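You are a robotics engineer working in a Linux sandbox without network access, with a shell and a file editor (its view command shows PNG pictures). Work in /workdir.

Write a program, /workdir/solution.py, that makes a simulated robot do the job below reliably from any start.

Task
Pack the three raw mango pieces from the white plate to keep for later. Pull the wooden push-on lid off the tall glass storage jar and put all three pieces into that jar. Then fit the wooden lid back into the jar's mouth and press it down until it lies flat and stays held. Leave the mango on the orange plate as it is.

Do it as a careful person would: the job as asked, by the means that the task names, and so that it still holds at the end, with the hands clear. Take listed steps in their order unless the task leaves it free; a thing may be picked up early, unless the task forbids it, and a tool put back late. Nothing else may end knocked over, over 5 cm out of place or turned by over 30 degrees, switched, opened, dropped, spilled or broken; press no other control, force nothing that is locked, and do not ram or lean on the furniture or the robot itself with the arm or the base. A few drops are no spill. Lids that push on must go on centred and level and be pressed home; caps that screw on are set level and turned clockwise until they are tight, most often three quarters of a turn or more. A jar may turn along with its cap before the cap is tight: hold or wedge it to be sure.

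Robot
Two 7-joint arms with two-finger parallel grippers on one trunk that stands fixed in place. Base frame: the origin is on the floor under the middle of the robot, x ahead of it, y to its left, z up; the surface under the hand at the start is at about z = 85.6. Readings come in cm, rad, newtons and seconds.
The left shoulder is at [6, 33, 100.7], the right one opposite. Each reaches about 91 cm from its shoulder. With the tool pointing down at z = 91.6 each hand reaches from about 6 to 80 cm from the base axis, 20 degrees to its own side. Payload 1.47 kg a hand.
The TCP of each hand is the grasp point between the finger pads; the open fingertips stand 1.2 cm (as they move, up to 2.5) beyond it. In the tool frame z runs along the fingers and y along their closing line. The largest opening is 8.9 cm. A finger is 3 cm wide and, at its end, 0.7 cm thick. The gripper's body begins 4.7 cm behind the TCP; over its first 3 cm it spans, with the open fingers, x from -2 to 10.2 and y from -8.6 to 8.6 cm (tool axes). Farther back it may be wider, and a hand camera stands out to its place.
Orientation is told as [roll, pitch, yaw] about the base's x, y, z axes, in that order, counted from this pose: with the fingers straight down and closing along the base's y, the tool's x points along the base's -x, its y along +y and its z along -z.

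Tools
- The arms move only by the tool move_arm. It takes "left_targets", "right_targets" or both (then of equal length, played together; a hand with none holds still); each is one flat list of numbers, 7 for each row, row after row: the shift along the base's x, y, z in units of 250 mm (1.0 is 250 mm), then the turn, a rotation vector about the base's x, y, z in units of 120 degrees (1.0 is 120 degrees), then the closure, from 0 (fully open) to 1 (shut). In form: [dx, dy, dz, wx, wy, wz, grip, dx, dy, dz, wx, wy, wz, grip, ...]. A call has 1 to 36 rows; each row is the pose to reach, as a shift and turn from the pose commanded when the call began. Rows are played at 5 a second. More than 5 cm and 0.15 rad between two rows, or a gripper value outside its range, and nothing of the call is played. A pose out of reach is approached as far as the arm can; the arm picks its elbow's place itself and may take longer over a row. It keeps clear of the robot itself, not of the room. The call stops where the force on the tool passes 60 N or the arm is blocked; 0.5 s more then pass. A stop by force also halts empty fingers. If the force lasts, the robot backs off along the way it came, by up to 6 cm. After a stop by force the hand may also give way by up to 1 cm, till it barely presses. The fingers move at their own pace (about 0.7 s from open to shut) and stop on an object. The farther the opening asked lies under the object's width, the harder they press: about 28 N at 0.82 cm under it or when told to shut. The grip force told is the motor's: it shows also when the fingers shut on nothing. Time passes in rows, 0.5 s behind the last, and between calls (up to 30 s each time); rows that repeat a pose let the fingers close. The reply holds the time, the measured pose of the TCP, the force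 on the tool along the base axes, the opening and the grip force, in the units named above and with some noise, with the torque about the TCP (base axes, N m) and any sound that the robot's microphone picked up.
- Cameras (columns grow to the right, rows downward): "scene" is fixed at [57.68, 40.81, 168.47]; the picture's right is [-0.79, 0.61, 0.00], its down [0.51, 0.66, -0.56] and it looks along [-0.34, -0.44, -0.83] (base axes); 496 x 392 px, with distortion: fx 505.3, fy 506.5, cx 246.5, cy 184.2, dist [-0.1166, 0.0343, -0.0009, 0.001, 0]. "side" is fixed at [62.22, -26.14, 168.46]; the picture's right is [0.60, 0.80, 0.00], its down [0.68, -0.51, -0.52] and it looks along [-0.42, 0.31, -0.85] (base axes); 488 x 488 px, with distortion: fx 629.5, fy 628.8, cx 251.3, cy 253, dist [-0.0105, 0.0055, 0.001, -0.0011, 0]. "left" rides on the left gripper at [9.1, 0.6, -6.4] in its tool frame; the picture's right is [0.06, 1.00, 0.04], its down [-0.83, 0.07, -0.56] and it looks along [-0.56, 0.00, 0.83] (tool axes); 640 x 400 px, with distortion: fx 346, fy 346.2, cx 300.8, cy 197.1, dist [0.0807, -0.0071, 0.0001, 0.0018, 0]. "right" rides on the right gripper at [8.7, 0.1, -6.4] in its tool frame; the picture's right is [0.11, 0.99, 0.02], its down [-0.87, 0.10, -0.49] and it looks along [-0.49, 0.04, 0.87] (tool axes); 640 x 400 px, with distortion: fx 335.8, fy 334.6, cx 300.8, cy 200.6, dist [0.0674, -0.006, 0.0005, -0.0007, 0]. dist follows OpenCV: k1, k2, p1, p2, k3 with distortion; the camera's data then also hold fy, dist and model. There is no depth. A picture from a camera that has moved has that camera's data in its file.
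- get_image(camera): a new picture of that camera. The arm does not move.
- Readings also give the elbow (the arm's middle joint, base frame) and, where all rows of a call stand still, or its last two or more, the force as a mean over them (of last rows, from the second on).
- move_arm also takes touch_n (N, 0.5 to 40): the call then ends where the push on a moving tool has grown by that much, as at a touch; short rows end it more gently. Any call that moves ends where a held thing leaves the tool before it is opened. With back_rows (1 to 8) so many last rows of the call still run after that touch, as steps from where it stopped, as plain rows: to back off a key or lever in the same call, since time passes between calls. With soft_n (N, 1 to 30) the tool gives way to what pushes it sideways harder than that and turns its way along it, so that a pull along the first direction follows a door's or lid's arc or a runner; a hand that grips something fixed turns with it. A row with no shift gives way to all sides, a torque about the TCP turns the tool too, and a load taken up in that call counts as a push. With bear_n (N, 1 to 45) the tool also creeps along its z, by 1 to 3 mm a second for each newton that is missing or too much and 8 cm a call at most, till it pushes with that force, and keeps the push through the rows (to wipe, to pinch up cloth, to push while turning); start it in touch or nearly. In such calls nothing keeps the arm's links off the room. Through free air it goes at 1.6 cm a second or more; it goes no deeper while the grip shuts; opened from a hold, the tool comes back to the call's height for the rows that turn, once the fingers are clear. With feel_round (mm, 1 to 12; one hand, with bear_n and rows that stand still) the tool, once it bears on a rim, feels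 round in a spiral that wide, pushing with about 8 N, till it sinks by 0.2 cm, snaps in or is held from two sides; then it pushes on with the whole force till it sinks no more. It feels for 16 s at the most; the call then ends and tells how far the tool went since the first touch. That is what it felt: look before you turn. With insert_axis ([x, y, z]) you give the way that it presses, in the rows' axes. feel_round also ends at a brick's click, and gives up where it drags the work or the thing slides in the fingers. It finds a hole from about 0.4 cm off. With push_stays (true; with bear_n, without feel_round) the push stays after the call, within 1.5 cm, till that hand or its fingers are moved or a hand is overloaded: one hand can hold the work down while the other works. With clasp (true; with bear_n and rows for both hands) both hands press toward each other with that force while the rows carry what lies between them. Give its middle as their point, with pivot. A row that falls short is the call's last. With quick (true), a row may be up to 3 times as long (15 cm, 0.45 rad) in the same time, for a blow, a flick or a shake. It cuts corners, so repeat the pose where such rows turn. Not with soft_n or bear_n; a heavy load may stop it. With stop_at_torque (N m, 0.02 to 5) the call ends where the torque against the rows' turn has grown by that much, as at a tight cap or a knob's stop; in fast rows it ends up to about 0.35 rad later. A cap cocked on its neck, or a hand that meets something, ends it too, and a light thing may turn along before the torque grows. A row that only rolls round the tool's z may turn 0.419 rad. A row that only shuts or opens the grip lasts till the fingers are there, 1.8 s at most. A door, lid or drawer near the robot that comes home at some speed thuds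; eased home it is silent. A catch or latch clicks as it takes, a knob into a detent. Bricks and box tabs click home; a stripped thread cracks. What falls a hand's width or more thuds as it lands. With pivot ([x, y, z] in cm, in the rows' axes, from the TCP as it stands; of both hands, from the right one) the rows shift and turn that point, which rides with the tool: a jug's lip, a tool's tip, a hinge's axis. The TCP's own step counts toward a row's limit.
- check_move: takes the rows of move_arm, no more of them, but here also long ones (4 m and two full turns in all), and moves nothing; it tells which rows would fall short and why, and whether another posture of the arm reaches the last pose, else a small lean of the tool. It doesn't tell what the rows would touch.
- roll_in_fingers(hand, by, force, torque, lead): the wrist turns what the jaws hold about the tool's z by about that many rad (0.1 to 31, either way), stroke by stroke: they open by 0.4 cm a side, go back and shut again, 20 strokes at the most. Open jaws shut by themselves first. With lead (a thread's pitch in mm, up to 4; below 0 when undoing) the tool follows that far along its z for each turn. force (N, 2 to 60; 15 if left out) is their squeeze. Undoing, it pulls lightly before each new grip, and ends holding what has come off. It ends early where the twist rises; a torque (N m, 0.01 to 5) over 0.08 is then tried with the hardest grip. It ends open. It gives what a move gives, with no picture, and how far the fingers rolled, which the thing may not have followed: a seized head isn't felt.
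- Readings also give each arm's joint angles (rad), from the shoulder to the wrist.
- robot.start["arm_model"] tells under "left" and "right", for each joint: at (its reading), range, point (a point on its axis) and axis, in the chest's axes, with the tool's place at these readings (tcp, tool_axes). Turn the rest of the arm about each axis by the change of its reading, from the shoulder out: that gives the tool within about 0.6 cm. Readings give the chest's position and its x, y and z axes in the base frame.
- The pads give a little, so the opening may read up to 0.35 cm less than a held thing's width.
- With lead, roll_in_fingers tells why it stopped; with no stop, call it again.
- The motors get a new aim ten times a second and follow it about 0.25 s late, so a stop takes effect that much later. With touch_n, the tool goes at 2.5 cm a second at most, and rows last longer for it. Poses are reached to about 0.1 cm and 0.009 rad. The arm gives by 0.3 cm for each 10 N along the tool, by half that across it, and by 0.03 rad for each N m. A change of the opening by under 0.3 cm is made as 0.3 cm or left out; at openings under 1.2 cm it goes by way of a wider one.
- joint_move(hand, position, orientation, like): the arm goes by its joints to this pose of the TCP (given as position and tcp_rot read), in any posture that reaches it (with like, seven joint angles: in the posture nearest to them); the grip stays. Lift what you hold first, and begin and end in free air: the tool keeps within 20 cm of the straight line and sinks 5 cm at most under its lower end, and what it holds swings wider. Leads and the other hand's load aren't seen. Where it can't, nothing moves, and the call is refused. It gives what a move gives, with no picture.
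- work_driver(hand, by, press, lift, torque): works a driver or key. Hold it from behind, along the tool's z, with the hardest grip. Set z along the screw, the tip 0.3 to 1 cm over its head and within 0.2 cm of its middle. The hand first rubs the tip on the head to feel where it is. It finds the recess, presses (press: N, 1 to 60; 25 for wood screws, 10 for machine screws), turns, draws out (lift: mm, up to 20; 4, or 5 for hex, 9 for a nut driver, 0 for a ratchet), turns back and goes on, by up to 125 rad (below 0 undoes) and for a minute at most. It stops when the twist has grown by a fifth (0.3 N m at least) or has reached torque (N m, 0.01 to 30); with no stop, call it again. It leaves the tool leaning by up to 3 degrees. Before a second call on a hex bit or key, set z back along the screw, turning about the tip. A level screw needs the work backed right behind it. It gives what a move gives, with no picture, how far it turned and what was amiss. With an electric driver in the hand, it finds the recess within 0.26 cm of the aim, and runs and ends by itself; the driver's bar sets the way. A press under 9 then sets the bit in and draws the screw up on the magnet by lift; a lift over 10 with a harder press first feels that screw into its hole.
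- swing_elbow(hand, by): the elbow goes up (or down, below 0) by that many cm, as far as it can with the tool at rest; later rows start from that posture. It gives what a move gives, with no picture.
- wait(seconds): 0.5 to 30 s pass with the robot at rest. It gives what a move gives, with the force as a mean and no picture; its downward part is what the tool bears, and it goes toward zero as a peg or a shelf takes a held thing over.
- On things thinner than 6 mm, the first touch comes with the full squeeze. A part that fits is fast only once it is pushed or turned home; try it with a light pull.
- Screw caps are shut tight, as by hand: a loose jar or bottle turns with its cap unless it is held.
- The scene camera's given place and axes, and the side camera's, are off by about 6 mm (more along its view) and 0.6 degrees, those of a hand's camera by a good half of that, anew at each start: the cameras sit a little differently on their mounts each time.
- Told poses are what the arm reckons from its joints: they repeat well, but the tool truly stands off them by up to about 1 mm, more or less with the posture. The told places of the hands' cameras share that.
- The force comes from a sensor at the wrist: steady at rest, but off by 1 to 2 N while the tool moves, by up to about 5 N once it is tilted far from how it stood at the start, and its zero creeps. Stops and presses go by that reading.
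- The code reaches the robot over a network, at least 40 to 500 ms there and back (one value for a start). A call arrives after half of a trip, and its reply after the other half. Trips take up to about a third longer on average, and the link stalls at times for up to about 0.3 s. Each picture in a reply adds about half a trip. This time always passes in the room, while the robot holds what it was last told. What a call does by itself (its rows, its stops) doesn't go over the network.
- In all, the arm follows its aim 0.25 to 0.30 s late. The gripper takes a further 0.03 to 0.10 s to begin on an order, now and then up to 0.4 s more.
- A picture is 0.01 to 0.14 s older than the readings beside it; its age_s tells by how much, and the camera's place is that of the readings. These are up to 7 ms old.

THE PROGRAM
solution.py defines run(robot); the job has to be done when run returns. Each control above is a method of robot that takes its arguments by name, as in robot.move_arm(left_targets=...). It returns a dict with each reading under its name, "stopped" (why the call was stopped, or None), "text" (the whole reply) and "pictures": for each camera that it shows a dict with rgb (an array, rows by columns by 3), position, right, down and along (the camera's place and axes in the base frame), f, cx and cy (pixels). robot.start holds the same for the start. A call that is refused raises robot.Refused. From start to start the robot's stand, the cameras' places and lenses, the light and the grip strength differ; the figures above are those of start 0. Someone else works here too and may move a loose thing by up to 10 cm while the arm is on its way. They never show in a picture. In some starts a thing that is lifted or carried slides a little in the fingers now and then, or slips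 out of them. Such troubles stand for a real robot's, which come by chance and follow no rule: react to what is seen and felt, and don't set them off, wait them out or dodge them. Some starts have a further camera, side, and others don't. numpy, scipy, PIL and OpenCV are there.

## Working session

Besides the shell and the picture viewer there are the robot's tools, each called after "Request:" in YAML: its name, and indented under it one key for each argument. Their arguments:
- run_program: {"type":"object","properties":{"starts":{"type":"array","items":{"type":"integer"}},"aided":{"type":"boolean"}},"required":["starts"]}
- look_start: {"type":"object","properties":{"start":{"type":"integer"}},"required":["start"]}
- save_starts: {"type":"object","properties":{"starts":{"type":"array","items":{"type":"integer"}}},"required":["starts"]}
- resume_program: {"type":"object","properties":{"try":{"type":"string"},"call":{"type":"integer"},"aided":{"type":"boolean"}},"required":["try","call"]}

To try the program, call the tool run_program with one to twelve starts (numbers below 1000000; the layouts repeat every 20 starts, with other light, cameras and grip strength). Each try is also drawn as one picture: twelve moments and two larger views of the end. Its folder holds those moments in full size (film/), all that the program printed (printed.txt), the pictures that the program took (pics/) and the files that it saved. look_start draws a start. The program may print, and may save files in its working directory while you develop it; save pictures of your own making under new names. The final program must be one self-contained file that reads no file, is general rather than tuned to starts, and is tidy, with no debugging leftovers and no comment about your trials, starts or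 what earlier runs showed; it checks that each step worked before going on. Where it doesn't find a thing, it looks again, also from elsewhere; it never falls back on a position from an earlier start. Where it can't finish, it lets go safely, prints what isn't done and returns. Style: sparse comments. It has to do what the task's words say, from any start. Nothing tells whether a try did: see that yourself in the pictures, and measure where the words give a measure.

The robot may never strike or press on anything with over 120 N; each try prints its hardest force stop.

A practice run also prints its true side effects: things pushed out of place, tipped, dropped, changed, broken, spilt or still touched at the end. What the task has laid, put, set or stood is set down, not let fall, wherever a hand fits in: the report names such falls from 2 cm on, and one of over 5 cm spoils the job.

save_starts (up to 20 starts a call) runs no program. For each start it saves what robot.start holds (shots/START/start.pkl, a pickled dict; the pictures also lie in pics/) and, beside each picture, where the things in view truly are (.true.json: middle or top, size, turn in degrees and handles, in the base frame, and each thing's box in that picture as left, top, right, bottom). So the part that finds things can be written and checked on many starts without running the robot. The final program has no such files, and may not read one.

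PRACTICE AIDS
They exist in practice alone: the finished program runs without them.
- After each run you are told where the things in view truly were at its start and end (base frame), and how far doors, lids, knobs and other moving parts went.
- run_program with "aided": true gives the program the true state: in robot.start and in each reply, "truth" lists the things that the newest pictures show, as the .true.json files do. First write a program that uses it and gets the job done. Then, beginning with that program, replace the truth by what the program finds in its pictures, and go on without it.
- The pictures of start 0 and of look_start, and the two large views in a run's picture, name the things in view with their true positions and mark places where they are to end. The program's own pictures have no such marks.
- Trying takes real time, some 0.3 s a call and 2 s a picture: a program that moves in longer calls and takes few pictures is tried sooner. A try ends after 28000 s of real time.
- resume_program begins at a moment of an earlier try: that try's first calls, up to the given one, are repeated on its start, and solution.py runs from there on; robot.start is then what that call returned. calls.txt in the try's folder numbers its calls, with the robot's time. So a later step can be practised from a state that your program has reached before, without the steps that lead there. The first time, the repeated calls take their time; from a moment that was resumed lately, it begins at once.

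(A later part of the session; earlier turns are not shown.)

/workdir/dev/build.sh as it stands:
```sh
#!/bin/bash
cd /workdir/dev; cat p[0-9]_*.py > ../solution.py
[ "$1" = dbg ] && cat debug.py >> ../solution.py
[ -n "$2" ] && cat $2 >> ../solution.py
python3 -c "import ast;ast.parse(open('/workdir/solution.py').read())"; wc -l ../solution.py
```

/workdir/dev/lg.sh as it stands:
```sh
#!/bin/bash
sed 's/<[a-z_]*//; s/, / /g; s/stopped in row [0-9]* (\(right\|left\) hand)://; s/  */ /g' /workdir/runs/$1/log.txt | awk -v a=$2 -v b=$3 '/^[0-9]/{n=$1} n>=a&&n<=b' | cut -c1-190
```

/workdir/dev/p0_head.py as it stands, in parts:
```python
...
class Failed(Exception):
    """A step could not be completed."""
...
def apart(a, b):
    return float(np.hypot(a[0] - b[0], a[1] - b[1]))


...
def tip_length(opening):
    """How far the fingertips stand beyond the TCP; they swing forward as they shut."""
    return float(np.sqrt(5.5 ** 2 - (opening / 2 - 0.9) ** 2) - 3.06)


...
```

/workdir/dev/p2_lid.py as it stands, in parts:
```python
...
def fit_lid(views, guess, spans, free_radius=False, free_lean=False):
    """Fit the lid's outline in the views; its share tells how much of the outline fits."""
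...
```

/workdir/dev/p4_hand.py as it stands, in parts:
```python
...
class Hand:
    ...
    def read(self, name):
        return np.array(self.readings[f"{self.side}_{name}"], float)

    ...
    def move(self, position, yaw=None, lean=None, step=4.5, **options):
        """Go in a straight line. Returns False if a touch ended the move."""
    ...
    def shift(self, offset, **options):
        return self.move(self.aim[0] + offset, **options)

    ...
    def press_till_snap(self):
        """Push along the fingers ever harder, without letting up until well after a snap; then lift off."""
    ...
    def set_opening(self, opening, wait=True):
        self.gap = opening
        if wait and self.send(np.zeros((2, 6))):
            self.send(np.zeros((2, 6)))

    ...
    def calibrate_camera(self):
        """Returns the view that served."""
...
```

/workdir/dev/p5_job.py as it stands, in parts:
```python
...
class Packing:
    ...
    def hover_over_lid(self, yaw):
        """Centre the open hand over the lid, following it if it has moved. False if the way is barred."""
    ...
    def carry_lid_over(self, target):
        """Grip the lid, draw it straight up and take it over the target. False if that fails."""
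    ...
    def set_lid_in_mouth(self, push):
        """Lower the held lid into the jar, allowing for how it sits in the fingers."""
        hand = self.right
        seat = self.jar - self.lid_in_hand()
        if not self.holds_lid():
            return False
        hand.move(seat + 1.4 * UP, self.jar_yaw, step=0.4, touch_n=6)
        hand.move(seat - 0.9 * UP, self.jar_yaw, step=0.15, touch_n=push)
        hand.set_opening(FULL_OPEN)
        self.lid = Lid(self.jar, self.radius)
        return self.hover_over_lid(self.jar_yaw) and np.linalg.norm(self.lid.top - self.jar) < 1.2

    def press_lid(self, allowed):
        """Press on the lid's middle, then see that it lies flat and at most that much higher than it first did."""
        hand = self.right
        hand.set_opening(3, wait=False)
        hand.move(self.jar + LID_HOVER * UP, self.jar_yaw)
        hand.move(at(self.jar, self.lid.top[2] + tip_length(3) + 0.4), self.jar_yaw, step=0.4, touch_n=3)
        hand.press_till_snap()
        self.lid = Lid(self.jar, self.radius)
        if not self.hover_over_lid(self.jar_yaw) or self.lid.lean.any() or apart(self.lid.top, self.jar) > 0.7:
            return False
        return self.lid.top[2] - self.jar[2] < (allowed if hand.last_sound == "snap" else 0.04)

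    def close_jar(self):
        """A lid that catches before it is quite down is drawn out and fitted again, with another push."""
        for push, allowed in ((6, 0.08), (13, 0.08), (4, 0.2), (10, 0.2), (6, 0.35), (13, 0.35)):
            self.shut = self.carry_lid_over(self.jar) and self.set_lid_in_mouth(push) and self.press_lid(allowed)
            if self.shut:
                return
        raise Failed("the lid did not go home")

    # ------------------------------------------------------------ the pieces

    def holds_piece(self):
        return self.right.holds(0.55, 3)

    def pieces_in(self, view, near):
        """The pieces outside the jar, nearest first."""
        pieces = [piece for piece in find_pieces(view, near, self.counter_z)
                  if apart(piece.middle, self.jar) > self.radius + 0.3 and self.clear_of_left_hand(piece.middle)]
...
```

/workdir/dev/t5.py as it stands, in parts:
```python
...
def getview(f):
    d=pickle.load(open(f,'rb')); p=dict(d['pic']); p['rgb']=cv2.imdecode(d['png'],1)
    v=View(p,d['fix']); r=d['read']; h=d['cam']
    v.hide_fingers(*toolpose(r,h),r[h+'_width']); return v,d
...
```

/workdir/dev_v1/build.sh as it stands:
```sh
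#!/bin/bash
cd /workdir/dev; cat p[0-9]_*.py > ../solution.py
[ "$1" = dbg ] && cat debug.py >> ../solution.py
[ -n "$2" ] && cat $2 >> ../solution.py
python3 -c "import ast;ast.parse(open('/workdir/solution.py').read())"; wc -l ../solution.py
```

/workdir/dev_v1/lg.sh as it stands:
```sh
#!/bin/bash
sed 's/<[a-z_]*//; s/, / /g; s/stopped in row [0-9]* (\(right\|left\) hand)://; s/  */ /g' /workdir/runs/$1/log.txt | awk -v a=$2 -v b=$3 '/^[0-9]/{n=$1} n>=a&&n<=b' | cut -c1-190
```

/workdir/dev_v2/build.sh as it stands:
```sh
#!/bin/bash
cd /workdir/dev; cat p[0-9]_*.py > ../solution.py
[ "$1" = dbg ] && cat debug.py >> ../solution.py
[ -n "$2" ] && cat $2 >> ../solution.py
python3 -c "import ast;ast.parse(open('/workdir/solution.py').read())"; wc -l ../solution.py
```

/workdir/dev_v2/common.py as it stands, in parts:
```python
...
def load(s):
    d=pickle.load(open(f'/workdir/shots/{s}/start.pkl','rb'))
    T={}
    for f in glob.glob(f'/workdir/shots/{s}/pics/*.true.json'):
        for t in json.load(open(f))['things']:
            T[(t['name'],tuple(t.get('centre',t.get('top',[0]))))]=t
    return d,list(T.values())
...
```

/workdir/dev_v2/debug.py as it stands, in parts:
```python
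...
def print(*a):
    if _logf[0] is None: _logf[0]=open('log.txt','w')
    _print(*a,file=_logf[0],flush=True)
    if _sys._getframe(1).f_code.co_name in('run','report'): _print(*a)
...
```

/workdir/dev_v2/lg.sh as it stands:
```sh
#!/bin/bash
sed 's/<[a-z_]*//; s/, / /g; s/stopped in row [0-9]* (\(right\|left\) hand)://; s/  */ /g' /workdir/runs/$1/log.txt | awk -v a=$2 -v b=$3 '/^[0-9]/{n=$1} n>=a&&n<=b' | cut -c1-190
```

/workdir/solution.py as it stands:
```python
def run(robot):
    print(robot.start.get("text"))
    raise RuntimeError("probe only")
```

View /tmp/a.png

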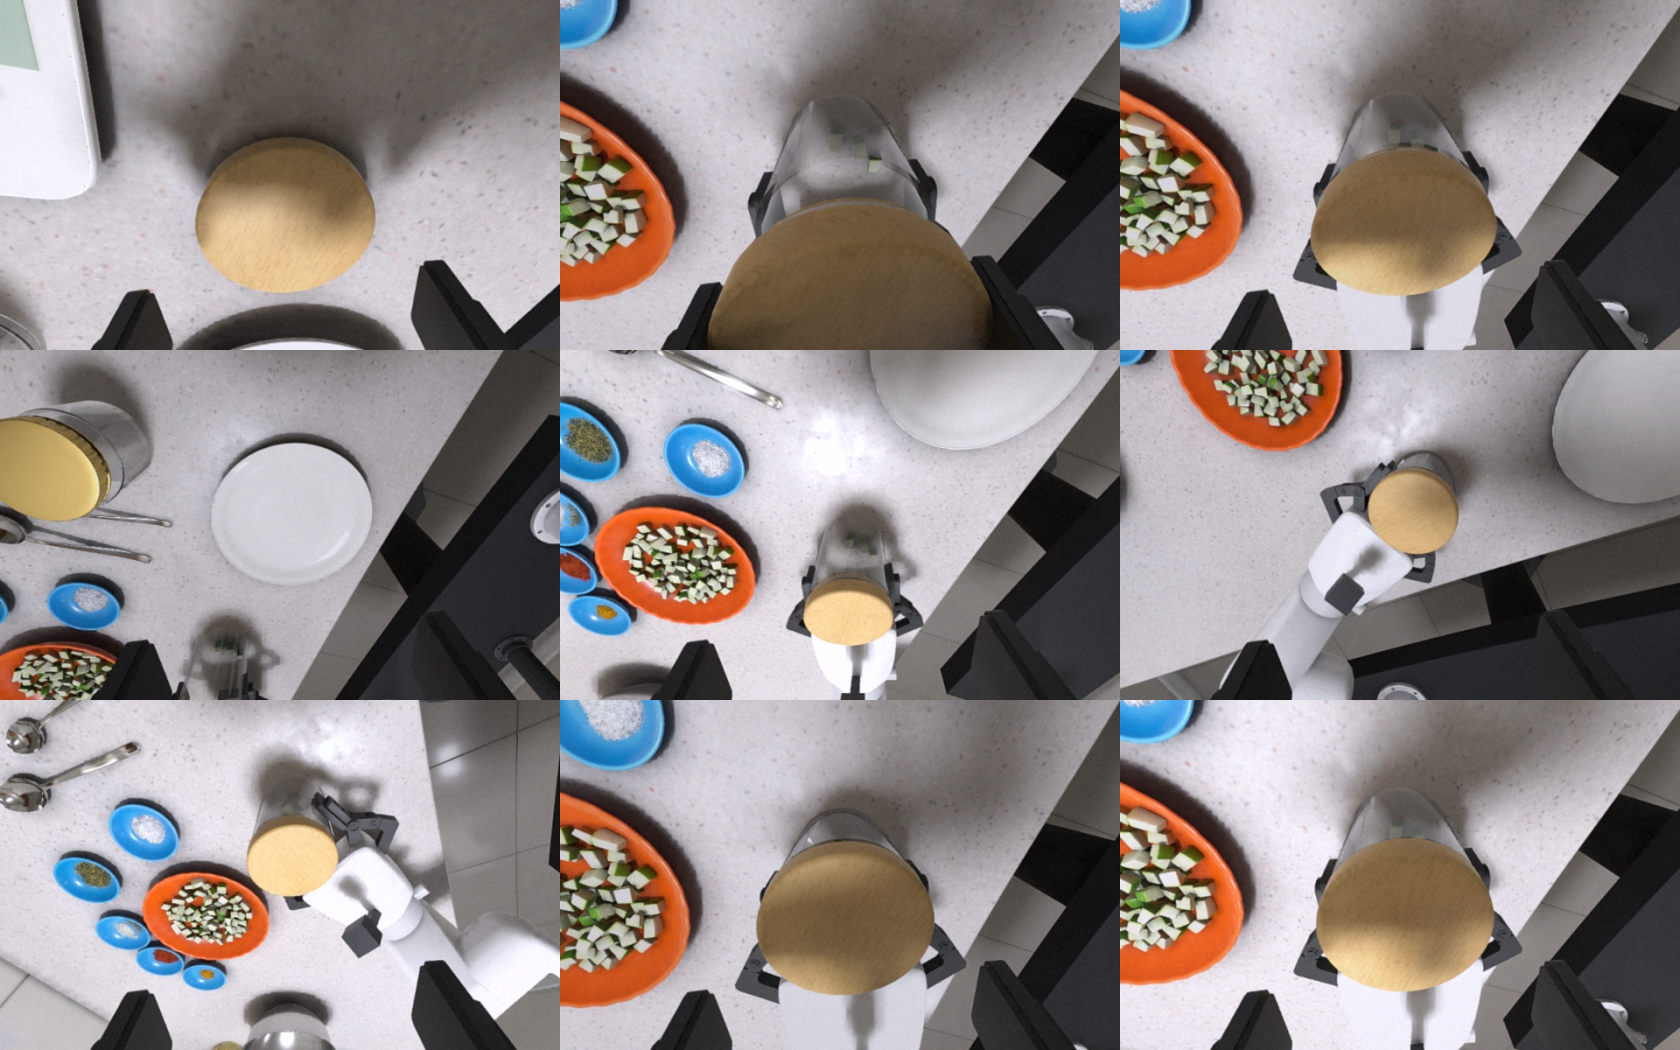

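```bash
cd /workdir; cp solution_clean_038.txt solution.py; cd dev; cat lh.py; grep -n -A44 "carry_lid_over True" ../runs/032_start101/log.txt | tail -48 | cut -c1-220; echo; grep -A26 "carry_lid_over True" ../runs/039_start201/log.txt | tail -27 | cut -c1-220
```

```text
import glob,re,sys
for f in sorted(sum((glob.glob(f'/workdir/runs/{a}*/log.txt') for a in sys.argv[1:]),[])):
    z0=None;z=None;o=[];popped=False
    for l in open(f):
        m=re.search(r'track_lid \(\[\s*\S+\s+\S+\s+([\d.]+)',l)
        if m:
            z=float(m[1])
            if popped and abs(z-z0)<2: o.append(f'{z-z0:+.2f}')
        if 'heard: pop' in l and not popped: popped=True; z0=z
        m=re.search(r'(press_lid|set_lid_in_mouth)\S* R \[.*?, ([\d.]+)\] .* F \[.*, ([\d.-]+)\] w',l)
        if m and float(m[3])>8: o.append(f'{m[3]}N')
        if 'snap' in l: o.append('snap@'+l.split()[2].split('<')[0])
    print(f.split('/')[-2],*o)
82-61 117.4 put_piece_in<fill_jar R [58.16, 4.62, 102.73] [  0   0 115] F [-0.3, -0.1, 0.5] w 3.2 0.1 g3.20 e 120.49 
83-    -> put_piece_in True
84-62 119.6 view_of<survey R [57.34, -25.26, 104.65] [  0   0 115] F [-0.2, 0.3, 0.1] w 8.83 0.1 g8.90 e 129.0 
85-63 pic right view_of<survey
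--
167:    -> carry_lid_over True
168-127 pic right lid_in_hand<set_lid_in_mouth
169-    -> lid_in_hand [-0.13  0.14  0.48]
170-128 247.1 set_lid_in_mouth<close_jar R [58.35, 4.46, 99.41] [  0   0 115] F [-0.3, 0.2, 0.1] w 8.32 19.0 g0.00 e 121.09 
171-129 250.2 set_lid_in_mouth<close_jar R [58.29, 4.54, 98.52] [  0   0 115] F [0.1, 0.7, 1.3] w 8.32 18.8 g0.00 e 121.31 stopped in row 11 (right hand): TOUCH
172-130 251.6 set_lid_in_mouth<close_jar R [58.32, 4.37, 98.44] [  0   0 115] F [-0.1, 0.1, 0.1] w 8.88 0.0 g8.90 e 121.3 
173-131 254.2 over_lid<hover_over_lid R [58.25, 4.46, 102.78] [  1   0 115] F [0.2, 0.0, 0.0] w 8.88 0.2 g8.90 e 120.0 
174-132 pic right hover_over_lid<set_lid_in_mouth
175-    -> track_lid None
176-133 257.6 view_of<look_around R [58.37, -28.0, 110.05] [  0   0 115] F [-0.3, 0.6, 0.4] w 8.88 0.1 g8.90 e 128.5 
177-134 pic right view_of<look_around
178-135 260.1 view_of<look_around R [61.17, -6.85, 109.87] [ -2  -1 115] F [-0.1, 0.2, 0.6] w 8.88 0.0 g8.90 e 123.7 
179-136 pic right view_of<look_around
180-137 263.0 view_of<search_lid R [58.26, 1.9, 113.93] [ -7   5 160] F [-0.5, 0.3, 0.3] w 8.88 0.0 g8.90 e 123.42 
181-138 pic right view_of<search_lid
182-139 266.7 view_of<search_lid R [55.77, 1.63, 113.67] [-3 -5 70] F [-0.3, 0.5, 0.3] w 8.88 0.0 g8.90 e 124.4 
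183-140 pic right view_of<search_lid
184-    -> search_lid ([58.16  4.72 99.07] 4.24 [ 5.27 -6.86  0.  ] 0.95)
185-141 269.5 over_lid<hover_over_lid R [57.84, 5.12, 103.6] [ -2   8 115] F [0.1, 0.2, 0.4] w 8.88 0.0 g8.90 e 119.9 
186-142 270.6 over_lid<hover_over_lid R [57.85, 5.12, 103.44] [ -2   8 115] F [0.2, 0.2, 0.5] w 8.88 0.1 g8.90 e 120.0 
187-143 pic right hover_over_lid<set_lid_in_mouth
188-    -> track_lid ([58.08  4.68 98.95] 4.24 [ 5.83 -5.61  0.  ] 0.99)
189-    -> hover_over_lid True
190-    -> set_lid_in_mouth True
191-144 272.5 press_lid<close_jar R [58.28, 4.46, 102.89] [  1   0 115] F [0.0, 0.2, 0.3] w 3.01 0.1 g3.00 e 120.01 
192-145 274.7 press_lid<close_jar R [58.3, 4.52, 101.75] [  1   0 115] F [-0.3, 0.3, 0.5] w 3.01 0.1 g3.00 e 120.3 stopped in row 7 (right hand): TOUCH
193-146 277.9 press_lid<close_jar R [58.42, 4.58, 101.6] [ -1   0 115] F [0.1, 0.1, 22.3] w 3.17 2.7 g3.00 e 120.9 
194-147 279.3 press_lid<close_jar R [58.27, 4.41, 102.41] [  0   0 115] F [-0.3, 0.2, 1.0] w 3.01 0.0 g3.00 e 120.3 stopped in row 4 (right hand): the held thing left the tool
195-148 280.7 press_lid<close_jar R [58.35, 4.53, 105.22] [  1   0 115] F [0.0, 0.4, 0.1] w 3.01 0.0 g3.00 e 118.68 
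196-149 284.4 press_lid<close_jar R [58.2, 4.6, 101.72] [  0   0 115] F [-0.2, 0.4, 1.0] w 3.01 0.0 g3.00 e 120.51 stopped in row 15 (right hand): TOUCH
197-150 288.2 press_lid<close_jar R [58.34, 4.77, 101.56] [ -2   1 115] F [-2.8, 0.9, 34.2] w 2.88 5.1 g3.00 e 121.2 
198-151 289.7 press_lid<close_jar R [58.22, 4.52, 101.9] [  0   0 115] F [-0.2, 0.1, 0.7] w 2.96 0.1 g3.00 e 120.61 stopped in row 4 (right hand): the held thing left the tool heard: snap
199-152 291.4 press_lid<close_jar R [58.16, 4.6, 105.19] [  0   0 115] F [0.0, 0.3, 0.3] w 2.96 0.1 g3.00 e 119.19 
200-153 293.2 over_lid<hover_over_lid R [58.26, 4.57, 102.95] [  0   0 115] F [-0.1, 0.3, 0.4] w 8.83 0.2 g8.90 e 120.21 
201-154 pic right hover_over_lid<press_lid
202-    -> track_lid ([58.16  4.75 98.44] 4.24 [0. 0. 0.] 0.93)
203-    -> hover_over_lid True
204-    -> press_lid True
205-155 296.2 withdraw_right R [54.16, -10.81, 105.96] [  0   0 115] F [0.1, 0.2, 0.3] w 8.83 0.0 g8.90 e 128.61 
206-156 297.6 release_jar<withdraw_left L [57.99, 5.06, 92.94] [-178   90  -63] F [0.5, -2.2, -0.3] w 8.88 0.1 g8.90 e 125.69 j [0.541, 0.408, -0.384, 2.26, 2.187, 1.4, -2.649] 
207-157 299.8 release_jar<withdraw_left L [53.91, 13.63, 92.97] [-178   90  -63] F [0.8, -2.2, -0.5] w 8.88 0.1 g8.90 e 127.21 j [0.422, 0.307, -0.485, 2.429, 1.984, 1.529, -2.686] 
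208-158 301.4 withdraw_left L [53.96, 13.69, 107.4] [  82   90 -163] F [0.6, -1.8, -0.2] w 8.88 0.2 g8.90 e 130.3 j [0.456, -0.11, -0.464, 2.414, 1.836, 1.229, -2.37] 
209-The mango is packed and the lid is home.

    -> carry_lid_over True
127 pic right lid_in_hand<set_lid_in_mouth
      TRUE lid [58.3, 4.6, 100.9] top 102.2 yaw -92.0 tilt 0
    -> lid_in_hand [0.   0.01 0.71]
128 224.1 set_lid_in_mouth<close_jar R [58.27, 4.74, 99.09] [  0   0 115] F [0.6, -0.2, -0.5] w 8.44 28.3 g0.00 e 121.0 
129 227.1 set_lid_in_mouth<close_jar R [58.32, 4.76, 98.06] [  0   0 115] F [0.7, 0.7, -0.1] w 8.44 28.1 g0.00 e 121.0 stopped in row 12 (right hand): TOUCH
130 228.3 set_lid_in_mouth<close_jar R [58.32, 4.77, 98.07] [  0   0 115] F [0.5, 0.1, -0.3] w 8.87 0.1 g8.90 e 121.0 
131 231.0 over_lid<hover_over_lid R [58.31, 4.78, 102.93] [  0   0 115] F [0.9, 0.7, -0.1] w 8.87 0.2 g8.90 e 119.9 
132 pic right hover_over_lid<set_lid_in_mouth
      TRUE lid [58.3, 4.7, 97.3] top 98.5 yaw -92.0 tilt 0
    -> track_lid ([58.35  4.86 98.6 ] 4.24 [0. 0. 0.] 0.91)
    -> hover_over_lid True
    -> set_lid_in_mouth True
133 232.7 press_lid<close_jar R [58.31, 4.79, 102.95] [  0   0 115] F [0.9, 0.5, -0.1] w 2.99 0.2 g3.00 e 119.89 
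134 234.1 press_lid<close_jar R [58.35, 4.75, 101.48] [  0   0 115] F [1.1, 0.0, -0.3] w 2.99 0.0 g3.00 e 120.28 
135 236.3 press_lid<close_jar R [58.41, 4.78, 101.0] [  0   0 115] F [0.2, 0.0, 4.7] w 2.99 0.0 g3.00 e 120.39 
136 239.5 press_lid<close_jar R [58.36, 4.81, 100.97] [ -1   0 115] F [-1.6, -0.5, 15.8] w 2.73 4.2 g3.00 e 120.9 
137 240.8 press_lid<close_jar R [58.32, 4.8, 100.93] [ -1   0 115] F [-0.5, -0.5, 1.0] w 3.07 0.2 g3.00 e 120.9 stopped in row 4 (right hand): the held thing left the tool heard: snap
138 243.4 press_lid<close_jar R [58.33, 4.83, 100.89] [ -1   0 115] F [-5.8, -4.8, 33.9] w 3.28 6.2 g3.00 e 121.1 
139 245.1 press_lid<close_jar R [58.38, 4.82, 101.97] [ -1   0 115] F [0.7, 0.4, -0.3] w 2.96 0.1 g3.00 e 120.71 
140 246.1 over_lid<hover_over_lid R [58.28, 4.77, 102.97] [  0   0 115] F [0.3, -0.3, 0.0] w 8.87 0.0 g8.90 e 119.91 
141 pic right hover_over_lid<press_lid
    -> track_lid ([58.32  4.92 98.46] 4.24 [0. 0. 0.] 0.94)
    -> hover_over_lid True
    -> press_lid True
142 248.5 withdraw_right R [54.27, -10.56, 105.97] [  0   0 115] F [0.8, 0.5, 0.0] w 8.87 0.1 g8.90 e 128.5 
143 249.7 release_jar<withdraw_left L [58.13, 5.17, 93.0] [-120   90   -5] F [-0.7, 1.4, -1.0] w 8.87 0.1 g8.90 e 124.4 j [2.632, -0.508, -2.409, 2.217, 1.984, 1.03, -2.829] 
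```

```bash
cd /workdir/dev; ./lg.sh 032_start101 18 32 | cut -c1-200; ./lg.sh 032_start101 117 128 | cut -c1-200; python3 lh.py 033 034 035 036 037 039; grep -h "lid_in_hand \[" ../runs/0[23]*/log.txt | tr -d '[]' | awk '{printf "%s,%s,%s  ",$3,$4,$5}'; grep -c "search_lid (" ../runs/*/log.txt | grep -v ":0"
```

```text
18 pic right view_of
 -> parking_spot [ 62.84 -38.88 85.43]
19 43.5 over_lid R [58.08 4.78 103.51] [ 0 0 115] F [0.1 -0.4 -0.2] w 8.88 0.0 g8.90 e 119.9 
20 44.9 over_lid R [58.12 4.71 102.95] [ 0 0 115] F [0.3 0.1 0.0] w 8.88 0.0 g8.90 e 120.1 
21 pic right hover_over_lid
 -> track_lid ([58.19 4.66 98.43] 4.24 [0. 0. 0.] 0.94)
 -> hover_over_lid True
22 47.4 over_lid R [58.19 4.67 100.32] [ 0 0 115] F [0.2 -0.1 -0.1] w 8.88 0.0 g8.90 e 120.68 
23 50.0 over_lid R [58.2 4.64 98.14] [ 0 0 115] F [0.1 0.0 0.1] w 8.88 0.1 g8.90 e 120.89 
24 51.5 grip_lid R [58.21 4.64 98.18] [ 0 0 115] F [2.8 -0.4 1.9] w 8.45 20.3 g0.00 e 120.99 
25 pic right lid_in_hand
 -> lid_in_hand [ 0.01 -0.04 0.49]
26 54.4 carry_lid_over R [58.21 4.66 101.61] [ 0 0 115] F [0.2 -0.2 -0.4] w 8.45 20.6 g0.00 e 120.5 heard: pop
27 57.3 carry_lid_over R [62.83 -38.79 101.69] [ 0 0 115] F [0.1 0.0 -0.7] w 8.45 20.9 g0.00 e 126.52 
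 -> carry_lid_over True
28 58.5 lay_lid_down R [62.81 -38.91 94.0] [ 0 0 115] F [0.0 -0.1 0.1] w 8.45 20.7 g0.00 e 126.0 
29 62.9 lay_lid_down R [62.84 -38.9 87.74] [ 0 0 115] F [-0.1 -0.2 0.7] w 8.45 20.9 g0.00 e 124.79 TOUCH
30 64.3 lay_lid_down R [62.84 -38.9 87.74] [ 0 0 115] F [-0.1 0.0 0.1] w 8.88 0.0 g8.90 e 124.79 
31 66.0 lay_lid_down R [62.81 -38.89 101.57] [ 0 0 115] F [0.2 0.1 -0.2] w 8.88 0.1 g8.90 e 126.5 
 -> lay_lid_down True
32 67.7 view_of R [57.35 -25.59 104.78] [ 0 0 115] F [-0.4 0.2 0.1] w 8.88 0.1 g8.90 e 129.01 
117 pic right view_of
 -> find_plate ([ 56.09 -20.88 85.43] 0.96)
 -> pieces_in ()
118 225.0 over_lid R [62.81 -38.83 103.64] [ 0 0 115] F [-0.1 0.1 0.1] w 8.83 0.0 g8.90 e 126.68 
119 231.2 over_lid R [62.87 -38.97 92.5] [ 0 0 115] F [-0.1 0.2 0.5] w 8.83 0.0 g8.90 e 126.0 
120 pic right hover_over_lid
 -> track_lid ([ 62.8 -38.84 88.04] 4.24 [0. 0. 0.] 0.97)
 -> hover_over_lid True
121 233.6 over_lid R [62.81 -38.92 89.92] [ 0 0 115] F [0.0 0.0 0.6] w 8.83 0.2 g8.90 e 125.6 
122 236.3 over_lid R [62.78 -38.88 87.37] [ 0 0 115] F [-0.1 0.0 0.3] w 8.83 0.0 g8.90 e 125.11 
123 237.7 grip_lid R [62.79 -38.88 87.45] [ 0 0 115] F [-0.3 0.0 0.6] w 8.45 21.1 g0.00 e 125.11 
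124 240.3 carry_lid_over R [62.82 -38.92 90.97] [ 0 0 115] F [0.0 0.2 -0.2] w 8.45 21.2 g0.00 e 125.7 
125 241.7 carry_lid_over R [62.76 -38.9 101.56] [ 0 0 115] F [0.0 0.1 -0.6] w 8.45 20.5 g0.00 e 126.7 
126 244.6 carry_lid_over R [58.24 4.5 101.67] [ 0 0 115] F [0.2 0.2 -0.1] w 8.32 19.0 g0.00 e 120.81 
 -> carry_lid_over True
127 pic right lid_in_hand
 -> lid_in_hand [-0.13 0.14 0.48]
128 247.1 set_lid_in_mouth R [58.35 4.46 99.41] [ 0 0 115] F [-0.3 0.2 0.1] w 8.32 19.0 g0.00 e 121.09 
033_start50 +0.11 21.9N snap@press_lid -0.02
033_start51 +0.11 snap@press_lid 22.7N -0.01
033_start52 +0.13 23.1N snap@press_lid -0.03
033_start53 +0.14 21.1N snap@press_lid +0.14
033_start57 +0.12 23.1N snap@press_lid +0.02
033_start58 +0.13 21.9N snap@press_lid +0.13
036_start39 +0.16 16.7N snap@press_lid 26.3N +0.03 +0.03 +0.15 20.3N snap@press_lid 25.1N +0.05
036_start53 +0.10 18.2N 26.3N 32.9N snap@press_lid -0.02 -0.03 +0.09 18.3N 26.1N snap@press_lid 33.8N -0.04
036_start58 +0.15 18.3N 27.0N snap@press_lid 34.7N -0.02 -0.03 +0.11 16.4N 27.0N snap@press_lid 34.1N -0.02
037_start110 +0.13 snap@press_lid 17.4N +0.00
037_start111 +0.10 16.4N 26.8N snap@press_lid 34.0N -0.03
037_start112 +0.12 18.7N snap@press_lid 24.7N +0.03
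037_start113 +0.16 16.3N snap@press_lid 24.4N +0.04
037_start114 +0.10 snap@press_lid 15.9N -0.01
037_start115 +0.14 17.5N 24.5N snap@press_lid 33.7N +0.02
037_start116 +0.11 18.2N snap@press_lid 26.6N +0.00
037_start117 +0.11 18.9N snap@press_lid 25.5N -0.01
037_start118 +0.12 15.5N snap@press_lid 29.6N +0.01
037_start119 +0.10 snap@press_lid 18.6N +0.00
039_start201 +0.14 15.8N snap@press_lid 33.9N +0.00
-0.02,-0.03,0.2  -0.05,0.06,0.52  0.04,-0.08,0.22  0.01,0.23,0.61  0.02,0.02,0.3  0.05,-0.07,0.79  -0.05,0.11,0.23  -0.05,-0.07,0.55  0.01,-0.01,0.1  -0.01,-0.,0.53  -0.05,0.06,0.16  -0.04,0.01,0.52  -0.02,-0.06,0.35  0.04,-0.14,0.64  -0.04,0.04,0.25  0.01,-0.04,0.6  -0.01,0.05,0.21  -0.06,0.05,0.59  0.01,-0.04,0.49  -0.13,0.14,0.48  0.,-0.03,0.21  0.01,0.05,0.6  -0.02,-0.12,0.49  0.02,-0.01,0.69  -0.01,-0.05,0.21  -0.01,0.01,0.58  0.02,-0.11,0.53  -0.03,0.,0.82  0.01,-0.01,0.21  -0.02,-0.,0.55  0.01,-0.01,0.22  -0.02,-0.01,0.53  0.06,0.02,0.23  0.01,0.05,0.58  0.,-0.1,0.32  -0.08,0.33,0.55  -0.03,0.05,0.3  -0.01,-0.03,0.64  -0.01,0.11,0.24  -0.02,0.07,0.56  -0.03,0.03,0.23  -0.07,0.07,0.46  -0.05,0.,0.2  -0.05,0.02,0.58  0.02,-0.08,0.37  -0.01,-0.01,0.76  0.01,-0.04,0.3  -0.,0.01,0.54  0.02,0.03,0.21  0.01,0.06,0.55  0.03,-0.12,0.32  -0.04,0.05,0.17  -0.02,-0.03,0.62  -0.02,-0.09,0.35  0.,0.01,0.22  -0.02,0.09,0.6  0.02,0.,0.33  -0.02,0.01,0.19  -0.03,0.06,0.57  0.02,0.06,0.27  -0.04,0.02,0.46  -0.03,0.02,0.21  -0.05,0.01,0.63  0.,-0.03,0.25  -0.02,0.01,0.62  0.04,-0.01,0.2  -0.01,0.03,0.57  0.07,-0.,0.25  0.01,0.03,0.6  0.01,-0.07,0.21  0.,-0.06,0.57  -0.02,0.06,0.16  0.,-0.01,0.49  -0.01,0.03,0.2  -0.02,0.02,0.59  -0.,0.05,0.27  -0.01,0.1,0.5  0.02,-0.02,0.38  0.,0.01,0.71  ../runs/011_start14/log.txt:1
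../runs/014_start37/log.txt:6
../runs/014_start38/log.txt:1
../runs/014_start39/log.txt:2
../runs/014_start40/log.txt:1
../runs/014_start42/log.txt:2
../runs/014_start43/log.txt:2
../runs/015_start37/log.txt:1
../runs/015_start39/log.txt:1
../runs/015_start44/log.txt:1
../runs/015_start45/log.txt:1
../runs/032_start101/log.txt:1
```

```bash
cd /workdir/dev; cat > t8.py <<'EOF'
from t5 import *
from multiprocessing import Pool
def inhand(view,pos,r):
    fits=[fit_lid([view],Lid(pos+h*UP,r),(16,8,4,3)) for h in(0.4,-0.8)]
    a=max(fits,key=lambda f:f.share)
    fits=[fit_lid([view],Lid(pos+h*UP,r),(24,16,8,4,3),free_lean=True) for h in(0.4,-0.8)]
    b=max(fits,key=lambda f:f.share)
    return a,b
def one(f):
    d=pickle.load(open(f,'rb'))
    if 'png' not in d or 'lid_in_hand<set' not in d['who']: return
    view,d=getview(f); pos=np.array(d['read']['right_position'])
    a,b=inhand(view,pos,4.24)
    t=[t for t in d['truth'] or [] if t['name']=='lid']
    return f"{f[8:]} w {d['read']['right_width']} up {a.top-pos} {a.share:.2f} | free {b.top-pos} lean {b.lean[:2]} {b.share:.2f} true tilt {t[0]['tilt'] if t else None}"
if __name__=='__main__':
    cv2.setNumThreads(1)
    with Pool(2) as p: print('\n'.join(r for r in p.map(one,sorted(glob.glob('../runs/*/c*.pkl')),8) if r))
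EOF
python3 t8.py
```

```text
007_start12/c118.pkl w 8.4 up [ 0.06 -0.1   0.25] 1.00 | free [ 0.07 -0.1   0.25] lean [-0.26 -0.05] 0.99 true tilt 0
007_start12/c120.pkl w 8.4 up [ 0.04 -0.14  0.25] 0.94 | free [ 0.04 -0.15  0.29] lean [ 0.1  -0.45] 0.94 true tilt 0
007_start14/c117.pkl w 8.31 up [ 0.04  0.07 -0.87] 1.00 | free [ 0.05  0.06 -0.84] lean [-0.47 -0.42] 0.99 true tilt 0
007_start14/c119.pkl w 8.31 up [ 0.04  0.   -0.85] 0.99 | free [ 0.05  0.   -0.84] lean [-0.39 -0.29] 0.99 true tilt 0
007_start16/c136.pkl w 8.36 up [-0.03  0.03  0.32] 0.92 | free [-0.02  0.04  0.33] lean [-0.2  -0.23] 0.92 true tilt 0
007_start16/c138.pkl w 8.36 up [-0.    0.02  0.22] 0.95 | free [0.   0.01 0.26] lean [ 0.06 -0.56] 0.92 true tilt 0
007_start17/c118.pkl w 8.33 up [-0.01  0.13 -1.22] 0.88 | free [-0.    0.13 -1.2 ] lean [-0.06 -0.34] 0.89 true tilt 0
007_start17/c120.pkl w 8.33 up [-0.04  0.11 -1.21] 0.90 | free [-0.03  0.1  -1.19] lean [-0.21 -0.41] 0.93 true tilt 0
007_start18/c117.pkl w 8.36 up [-0.   -0.02  0.25] 0.99 | free [ 0.   -0.02  0.26] lean [-0.2 -0.2] 1.00 true tilt 0
007_start18/c119.pkl w 8.36 up [-0.01  0.04  0.21] 1.00 | free [-0.01  0.03  0.25] lean [-0.01 -0.57] 0.99 true tilt 0
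007_start19/c117.pkl w 8.47 up [ 0.07 -0.1   0.21] 0.84 | free [ 0.08 -0.1   0.2 ] lean [-1.01  1.15] 0.82 true tilt 0
007_start19/c119.pkl w 8.47 up [ 0.06 -0.12  0.19] 0.82 | free [ 0.08 -0.12  0.21] lean [-1.03  0.61] 0.78 true tilt 0
007_start2/c118.pkl w 8.31 up [-0.07  0.03 -0.08] 0.81 | free [-0.07  0.01  0.05] lean [ 0.19 -2.12] 0.90 true tilt 0
007_start2/c120.pkl w 8.31 up [-0.02 -0.06 -0.06] 0.82 | free [-0.03 -0.06  0.08] lean [ 0.29 -2.42] 0.90 true tilt 0
007_start9/c118.pkl w 8.35 up [-0.01  0.03  0.14] 0.99 | free [-0.    0.02  0.15] lean [-0.26  0.01] 1.00 true tilt 0
007_start9/c120.pkl w 8.35 up [0.02 0.   0.18] 0.96 | free [ 0.01 -0.02  0.22] lean [-0.03 -0.53] 1.00 true tilt 0
011_start14/c131.pkl w 8.4 up [ 0.02  0.07 -0.07] 0.65 | free [0.11 0.04 0.11] lean [-3.92 -1.27] 0.89 true tilt 4
011_start15/c125.pkl w 8.32 up [-0.02  0.05  0.54] 0.53 | free [ 0.01 -0.1   0.78] lean [-0.79  5.55] 0.58 true tilt 0
011_start20/c118.pkl w 8.48 up [ 0.06 -0.09  0.72] 0.58 | free [-0.08 -0.57  1.18] lean [11.13 20.44] 0.55 true tilt 0
011_start23/c124.pkl w 8.43 up [ 0.1  -0.04  0.3 ] 0.85 | free [ 0.05 -0.    0.21] lean [0.37 2.38] 0.87 true tilt 1
012_start21/c118.pkl w 8.44 up [0.03 0.01 0.61] 0.62 | free [ 0.15 -0.3   0.99] lean [-4.1  12.25] 0.56 true tilt 0
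012_start22/c116.pkl w 8.32 up [ 0.03 -0.03  0.66] 0.67 | free [ 0.01 -0.04  0.48] lean [-0.97  4.49] 0.56 true tilt 0
012_start26/c116.pkl w 8.31 up [-0.02  0.05  0.47] 0.71 | free [-0.02  0.05  0.45] lean [-0.57 -1.32] 0.76 true tilt 0
012_start27/c116.pkl w 8.48 up [-0.01  0.11  0.54] 0.71 | free [-0.    0.1   0.58] lean [-0.   -1.05] 0.73 true tilt 0
012_start28/c116.pkl w 8.48 up [-0.05  0.08  0.56] 1.00 | free [-0.04  0.06  0.59] lean [-0.44 -0.45] 0.99 true tilt 0
012_start29/c116.pkl w 8.36 up [-0.07  0.11  0.49] 0.93 | free [-0.07  0.08  0.56] lean [ 0.32 -1.21] 0.91 true tilt 0
012_start30/c116.pkl w 8.4 up [-0.05  0.08  0.54] 0.71 | free [-0.01  0.02  0.58] lean [ 0.36 -1.78] 0.75 true tilt 0
012_start31/c116.pkl w 8.32 up [-0.03  0.07  0.53] 0.93 | free [ 0.02 -0.03  0.66] lean [-0.05 -1.51] 0.99 true tilt 0
012_start32/c118.pkl w 8.45 up [-0.03 -0.    0.5 ] 0.88 | free [-0.03 -0.02  0.63] lean [ 0.2  -1.12] 0.92 true tilt 0
012_start33/c115.pkl w 8.43 up [ 0.02 -0.15  0.85] 0.62 | free [ 0.02 -0.08  0.7 ] lean [-0.11 -1.49] 0.64 true tilt 0
012_start34/c116.pkl w 8.44 up [-0.01 -0.06  0.78] 0.62 | free [-0.01 -0.    0.64] lean [ 0.31 -1.44] 0.64 true tilt 0
012_start36/c115.pkl w 8.36 up [-0.    0.01  0.51] 0.94 | free [-0.   -0.04  0.59] lean [ 0.68 -0.89] 0.97 true tilt 0
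014_start37/c271.pkl w 8.45 up [-0.07 -0.    0.6 ] 0.67 | free [-0.   -0.14  0.75] lean [-0.11 -3.74] 0.82 true tilt 170
014_start39/c253.pkl w 8.44 up [ 0.16 -0.69  0.8 ] 0.99 | free [ 0.17 -0.7   0.82] lean [-0.53 -0.13] 0.99 true tilt 175
014_start42/c236.pkl w 8.35 up [0.02 0.06 0.26] 0.93 | free [ 0.   -0.01  0.35] lean [ 1.19 -0.93] 0.89 true tilt 1
014_start43/c258.pkl w 8.32 up [ 0.02 -0.01  0.96] 0.71 | free [ 0.   -0.06  1.01] lean [ 0.76 -1.74] 0.71 true tilt 173
015_start37/c152.pkl w 8.4 up [-0.02  0.06  0.54] 0.73 | free [-0.    0.03  0.57] lean [-0.15 -1.07] 0.75 true tilt 0
015_start39/c152.pkl w 8.32 up [ 0.02 -0.04  0.52] 0.96 | free [ 0.01 -0.07  0.56] lean [ 0.36 -0.52] 0.96 true tilt 0
015_start44/c150.pkl w 8.32 up [ 0.04 -0.08  0.62] 0.62 | free [-0.11  0.28 -0.29] lean [ 1.87 -8.52] 0.67 true tilt 0
015_start45/c151.pkl w 8.45 up [-0.12  0.13  0.71] 0.55 | free [-0.05 -0.12  1.02] lean [-3.12 10.25] 0.55 true tilt 0
021_start28/c128.pkl w 8.48 up [-0.05  0.06  0.52] 0.93 | free [-0.03  0.05  0.57] lean [-0.79 -0.46] 0.97 true tilt 0
021_start44/c126.pkl w 8.32 up [0.01 0.23 0.61] 0.62 | free [0.01 0.22 0.62] lean [0.87 0.2 ] 0.62 true tilt 0
021_start46/c128.pkl w 8.31 up [ 0.05 -0.07  0.79] 0.58 | free [ 0.03 -0.    0.62] lean [ 1.36 -2.03] 0.65 true tilt 0
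021_start47/c128.pkl w 8.48 up [-0.05 -0.07  0.55] 0.76 | free [-0.03 -0.09  0.61] lean [-0.26 -0.93] 0.75 true tilt 0
031_start16/c123.pkl w 8.33 up [-0.01 -0.    0.53] 0.93 | free [ 0.01 -0.02  0.58] lean [ 0.08 -0.75] 0.89 true tilt 0
031_start28/c122.pkl w 8.48 up [-0.04  0.01  0.52] 0.99 | free [-0.02 -0.01  0.57] lean [-0.45 -0.57] 0.97 true tilt 0
031_start44/c125.pkl w 8.32 up [ 0.04 -0.14  0.64] 0.62 | free [ 0.03 -0.12  0.58] lean [ 0.87 -0.6 ] 0.69 true tilt 0
031_start47/c123.pkl w 8.48 up [ 0.01 -0.04  0.6 ] 0.78 | free [ 0.02 -0.05  0.62] lean [-0.28 -0.45] 0.71 true tilt 0
032_start100/c129.pkl w 8.47 up [-0.06  0.05  0.59] 0.76 | free [-0.06 -0.01  0.47] lean [-0.63  3.48] 0.73 true tilt None
032_start101/c127.pkl w 8.32 up [-0.13  0.14  0.48] 0.62 | free [-0.16  0.22  0.28] lean [ 0.17 -2.2 ] 0.67 true tilt None
032_start102/c125.pkl w 8.32 up [0.01 0.05 0.6 ] 0.69 | free [0.01 0.04 0.61] lean [ 0.01 -0.48] 0.65 true tilt None
032_start103/c124.pkl w 8.44 up [ 0.02 -0.01  0.69] 0.60 | free [0.01 0.05 0.54] lean [ 0.27 -1.79] 0.64 true tilt None
032_start104/c123.pkl w 8.4 up [-0.01  0.01  0.58] 0.93 | free [-0.   -0.04  0.64] lean [ 0.11 -1.02] 0.93 true tilt None
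032_start105/c124.pkl w 8.35 up [-0.03  0.    0.82] 0.58 | free [-0.03  0.05  0.71] lean [-0.03 -1.22] 0.60 true tilt None
032_start106/c128.pkl w 8.32 up [-0.02 -0.    0.55] 0.97 | free [-0.02 -0.    0.55] lean [-0.09 -0.02] 0.96 true tilt None
032_start107/c127.pkl w 8.44 up [-0.02 -0.01  0.53] 0.86 | free [ 0.   -0.02  0.57] lean [-0.46 -0.58] 0.86 true tilt None
032_start108/c127.pkl w 8.48 up [0.01 0.05 0.58] 0.76 | free [0.03 0.05 0.58] lean [-0.27  0.94] 0.67 true tilt None
032_start109/c128.pkl w 8.33 up [-0.08  0.33  0.55] 0.60 | free [-0.08  0.38  0.44] lean [-0.08 -1.36] 0.60 true tilt None
033_start50/c148.pkl w 8.42 up [-0.01 -0.03  0.64] 0.53 | free [-0.06 -0.13  0.77] lean [3.11 5.05] 0.58 true tilt 0
033_start51/c154.pkl w 8.36 up [-0.02  0.07  0.56] 0.88 | free [-0.04  0.02  0.65] lean [ 0.21 -1.34] 0.93 true tilt 0
033_start52/c143.pkl w 8.32 up [-0.07  0.07  0.46] 0.75 | free [-0.01 -0.05  0.6 ] lean [ 0.23 -2.45] 0.84 true tilt 0
033_start53/c148.pkl w 8.44 up [-0.05  0.02  0.58] 0.69 | free [-0.03 -0.    0.52] lean [-0.56  1.85] 0.78 true tilt 0
033_start57/c154.pkl w 8.48 up [-0.01 -0.01  0.76] 0.60 | free [-0.08  0.33 -0.11] lean [ 1.32 -8.38] 0.65 true tilt 0
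033_start58/c147.pkl w 8.32 up [-0.    0.01  0.54] 0.64 | free [-0.    0.01  0.51] lean [-0.15  1.2 ] 0.69 true tilt 0
036_start39/c123.pkl w 8.36 up [0.01 0.06 0.55] 0.95 | free [0.   0.02 0.59] lean [ 0.3  -0.57] 0.95 true tilt 0
036_start39/c144.pkl w 8.36 up [ 0.03 -0.12  0.32] 0.96 | free [ 0.02 -0.14  0.36] lean [ 0.31 -0.67] 0.94 true tilt 0
036_start53/c124.pkl w 8.44 up [-0.02 -0.03  0.62] 0.67 | free [-0.01 -0.05  0.55] lean [-0.29  2.02] 0.80 true tilt 0
036_start53/c147.pkl w 8.41 up [-0.02 -0.09  0.35] 0.91 | free [-0.01 -0.09  0.32] lean [-0.54  1.  ] 0.96 true tilt 0
036_start58/c127.pkl w 8.32 up [-0.02  0.09  0.6 ] 0.60 | free [-0.02  0.09  0.55] lean [-0.38  1.44] 0.62 true tilt 0
036_start58/c150.pkl w 8.36 up [0.02 0.   0.33] 0.80 | free [ 0.01 -0.    0.3 ] lean [-0.04  0.98] 0.91 true tilt 0
037_start110/c125.pkl w 8.39 up [-0.03  0.06  0.57] 0.92 | free [-0.01  0.04  0.63] lean [-0.35 -0.92] 0.96 true tilt None
037_start111/c129.pkl w 8.32 up [-0.04  0.02  0.46] 0.90 | free [-0.07 -0.    0.5 ] lean [ 0.53 -0.61] 0.87 true tilt None
037_start112/c123.pkl w 8.47 up [-0.05  0.01  0.63] 0.92 | free [-0.03 -0.05  0.71] lean [-0.03 -1.22] 0.98 true tilt None
037_start113/c122.pkl w 8.45 up [-0.02  0.01  0.62] 0.95 | free [-0.01 -0.01  0.66] lean [-0.07 -0.65] 0.93 true tilt None
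037_start114/c124.pkl w 8.4 up [-0.01  0.03  0.57] 0.94 | free [-0.02 -0.    0.62] lean [ 0.43 -0.85] 0.93 true tilt None
037_start115/c130.pkl w 8.41 up [0.01 0.03 0.6 ] 0.96 | free [0.02 0.02 0.66] lean [ 0.35 -1.01] 0.92 true tilt None
037_start116/c125.pkl w 8.33 up [ 0.   -0.06  0.57] 1.00 | free [ 0.02 -0.05  0.59] lean [-0.35 -0.35] 0.97 true tilt None
037_start117/c124.pkl w 8.39 up [ 0.   -0.01  0.49] 0.94 | free [ 0.01 -0.01  0.52] lean [-0.23 -0.47] 0.90 true tilt None
037_start118/c125.pkl w 8.33 up [-0.02  0.02  0.59] 0.84 | free [-0.02 -0.01  0.63] lean [ 0.09 -1.05] 0.84 true tilt None
037_start119/c126.pkl w 8.44 up [-0.01  0.1   0.5 ] 0.73 | free [0.01 0.05 0.58] lean [ 0.19 -1.97] 0.76 true tilt None
039_start201/c127.pkl w 8.44 up [0.   0.01 0.71] 0.62 | free [-0.03  0.09  0.51] lean [ 1.26 -1.97] 0.64 true tilt 0
```

```bash
cd /workdir/dev; python3 - <<'EOF'
s=open('p5_job.py').read()
a=s.index("        hand.move(seat - 0.9 * UP"); b=s.index("    # ------------------------------------------------------------ the pieces")
s=s[:a]+'''        hand.move(seat - 0.9 * UP, self.jar_yaw, step=0.15, touch_n=push)
        hand.set_opening(FULL_OPEN)
        return True

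    def lid_stands_out(self):
        """How much higher than at first the lid sits on the jar; infinite if it is aslant or off centre."""
        self.lid = Lid(self.jar, self.radius)
        if not self.hover_over_lid(self.jar_yaw) or self.lid.lean.any() or apart(self.lid.top, self.jar) > 0.7:
            return np.inf
        return self.lid.top[2] - self.jar[2]

    def press_lid(self, allowed):
        """Press on the lid's middle, then see that it lies flat and stands out by no more than allowed."""
        hand = self.right
        hand.set_opening(3, wait=False)
        hand.move(self.jar + LID_HOVER * UP, self.jar_yaw)
        hand.move(at(self.jar, self.lid.top[2] + tip_length(3) + 0.4), self.jar_yaw, step=0.4, touch_n=3)
        hand.press_till_snap()
        return self.lid_stands_out() < (allowed if hand.last_sound == "snap" else 0.04)

    def close_jar(self):
        """A lid that sits cocked, or catches before it is quite down, is drawn out and fitted again."""
        for push, allowed in ((6, 0.08), (13, 0.08), (6, 0.08), (4, 0.2), (10, 0.2), (6, 0.35), (13, 0.35)):
            if not (self.carry_lid_over(self.jar) and self.set_lid_in_mouth(push)):
                continue
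            self.shut = self.lid_stands_out() < allowed + 0.22 and self.press_lid(allowed)
            if self.shut:
                return
        raise Failed("the lid did not go home")

'''+s[b:]
open('p5_job.py','w').write(s)
EOF
cat > x_cocked.py <<'EOF'

def _do(self):
    self.left.gap=0; self.approach=-65; self.opened=True; self.packed=3
    lp=self.left.position
    self.jar=np.array([58.3,4.78,98.46]) if self.left.robot.start['t']<240 else np.array([58.22,4.6,98.43])
    self.first_place=self.jar; self.counter_z=85.43; self.plate=np.array([56.1,-20.9,85.43])
    self.right.shift(4.4*UP,step=.5); self.right.shift(np.array([0,-25,8.]))
    self.right.robot.start['pictures']={}
    self.right.calibrate_camera()
    print('stands out',self.lid_stands_out())
    self.close_jar()
Packing.do=_do
EOF
./build.sh dbg x_cocked.py
```

```text
1227 ../solution.py
```

Request:
resume_program:
  try: "038_start201"
  call: 132
  aided: true

```text
start 201: the program ran to its end; ended at 297 s after 48 calls; force stops 0; side effects: none; picture: runs/041_start201/film.png
truly, at the start (base frame, cm): glass storage jar middle [58.2, 4.7, 91.1], turned -93.0 degrees; raw mango piece middle [55.2, -17.2, 86.7], turned -77.0 degrees; raw mango piece middle [59.7, -23.4, 86.6], turned -77.0 degrees; raw mango piece middle [52.6, -23.9, 86.6], turned -77.0 degrees; lid middle [58.2, 4.7, 97.1], turned -93.0 degrees; side plate middle [56.1, -21.1, 86.4], turned -77.0 degrees
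truly, at the end (base frame, cm): glass storage jar middle [58.2, 4.8, 91.1], turned -91.0 degrees; raw mango piece middle [58.8, 4.5, 86.6], turned -75.0 degrees; raw mango piece middle [56.7, 4.3, 86.4], turned -62.0 degrees; raw mango piece middle [54.9, 5.2, 86.5], turned -70.0 degrees; lid middle [58.2, 4.8, 97.1], turned -96.0 degrees; side plate middle [56.1, -21.1, 86.4], turned -77.0 degrees; raw mango piece middle [73.2, 16.1, 87.2], turned 92.0 degrees; raw mango piece middle [72.3, 17.1, 86.5], turned 112.0 degrees; raw mango piece middle [72.4, 15.1, 86.5], turned -73.0 degrees; raw mango piece middle [72.6, 19.1, 86.4], turned 62.0 degrees; pickle jar lid middle [77.8, -22.8, 95.0], turned -141.0 degrees; raw mango piece middle [74.4, 14.1, 87.2], turned 108.0 degrees; raw mango piece middle [73.5, 15.5, 86.3], turned -69.0 degrees; raw mango piece middle [73.8, 12.5, 86.4], turned -123.0 degrees; raw mango piece middle [73.6, 16.9, 86.4], turned 177.0 degrees; raw mango piece middle [74.4, 17.7, 87.0], turned -18.0 degrees
truly, parts that move: kitchen scale tare button slides from 0 (shut) to 2 (open) mm: -0 at the start, -0 to -0 on the way, -0 at the end
The mango is packed and the lid is home.
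```

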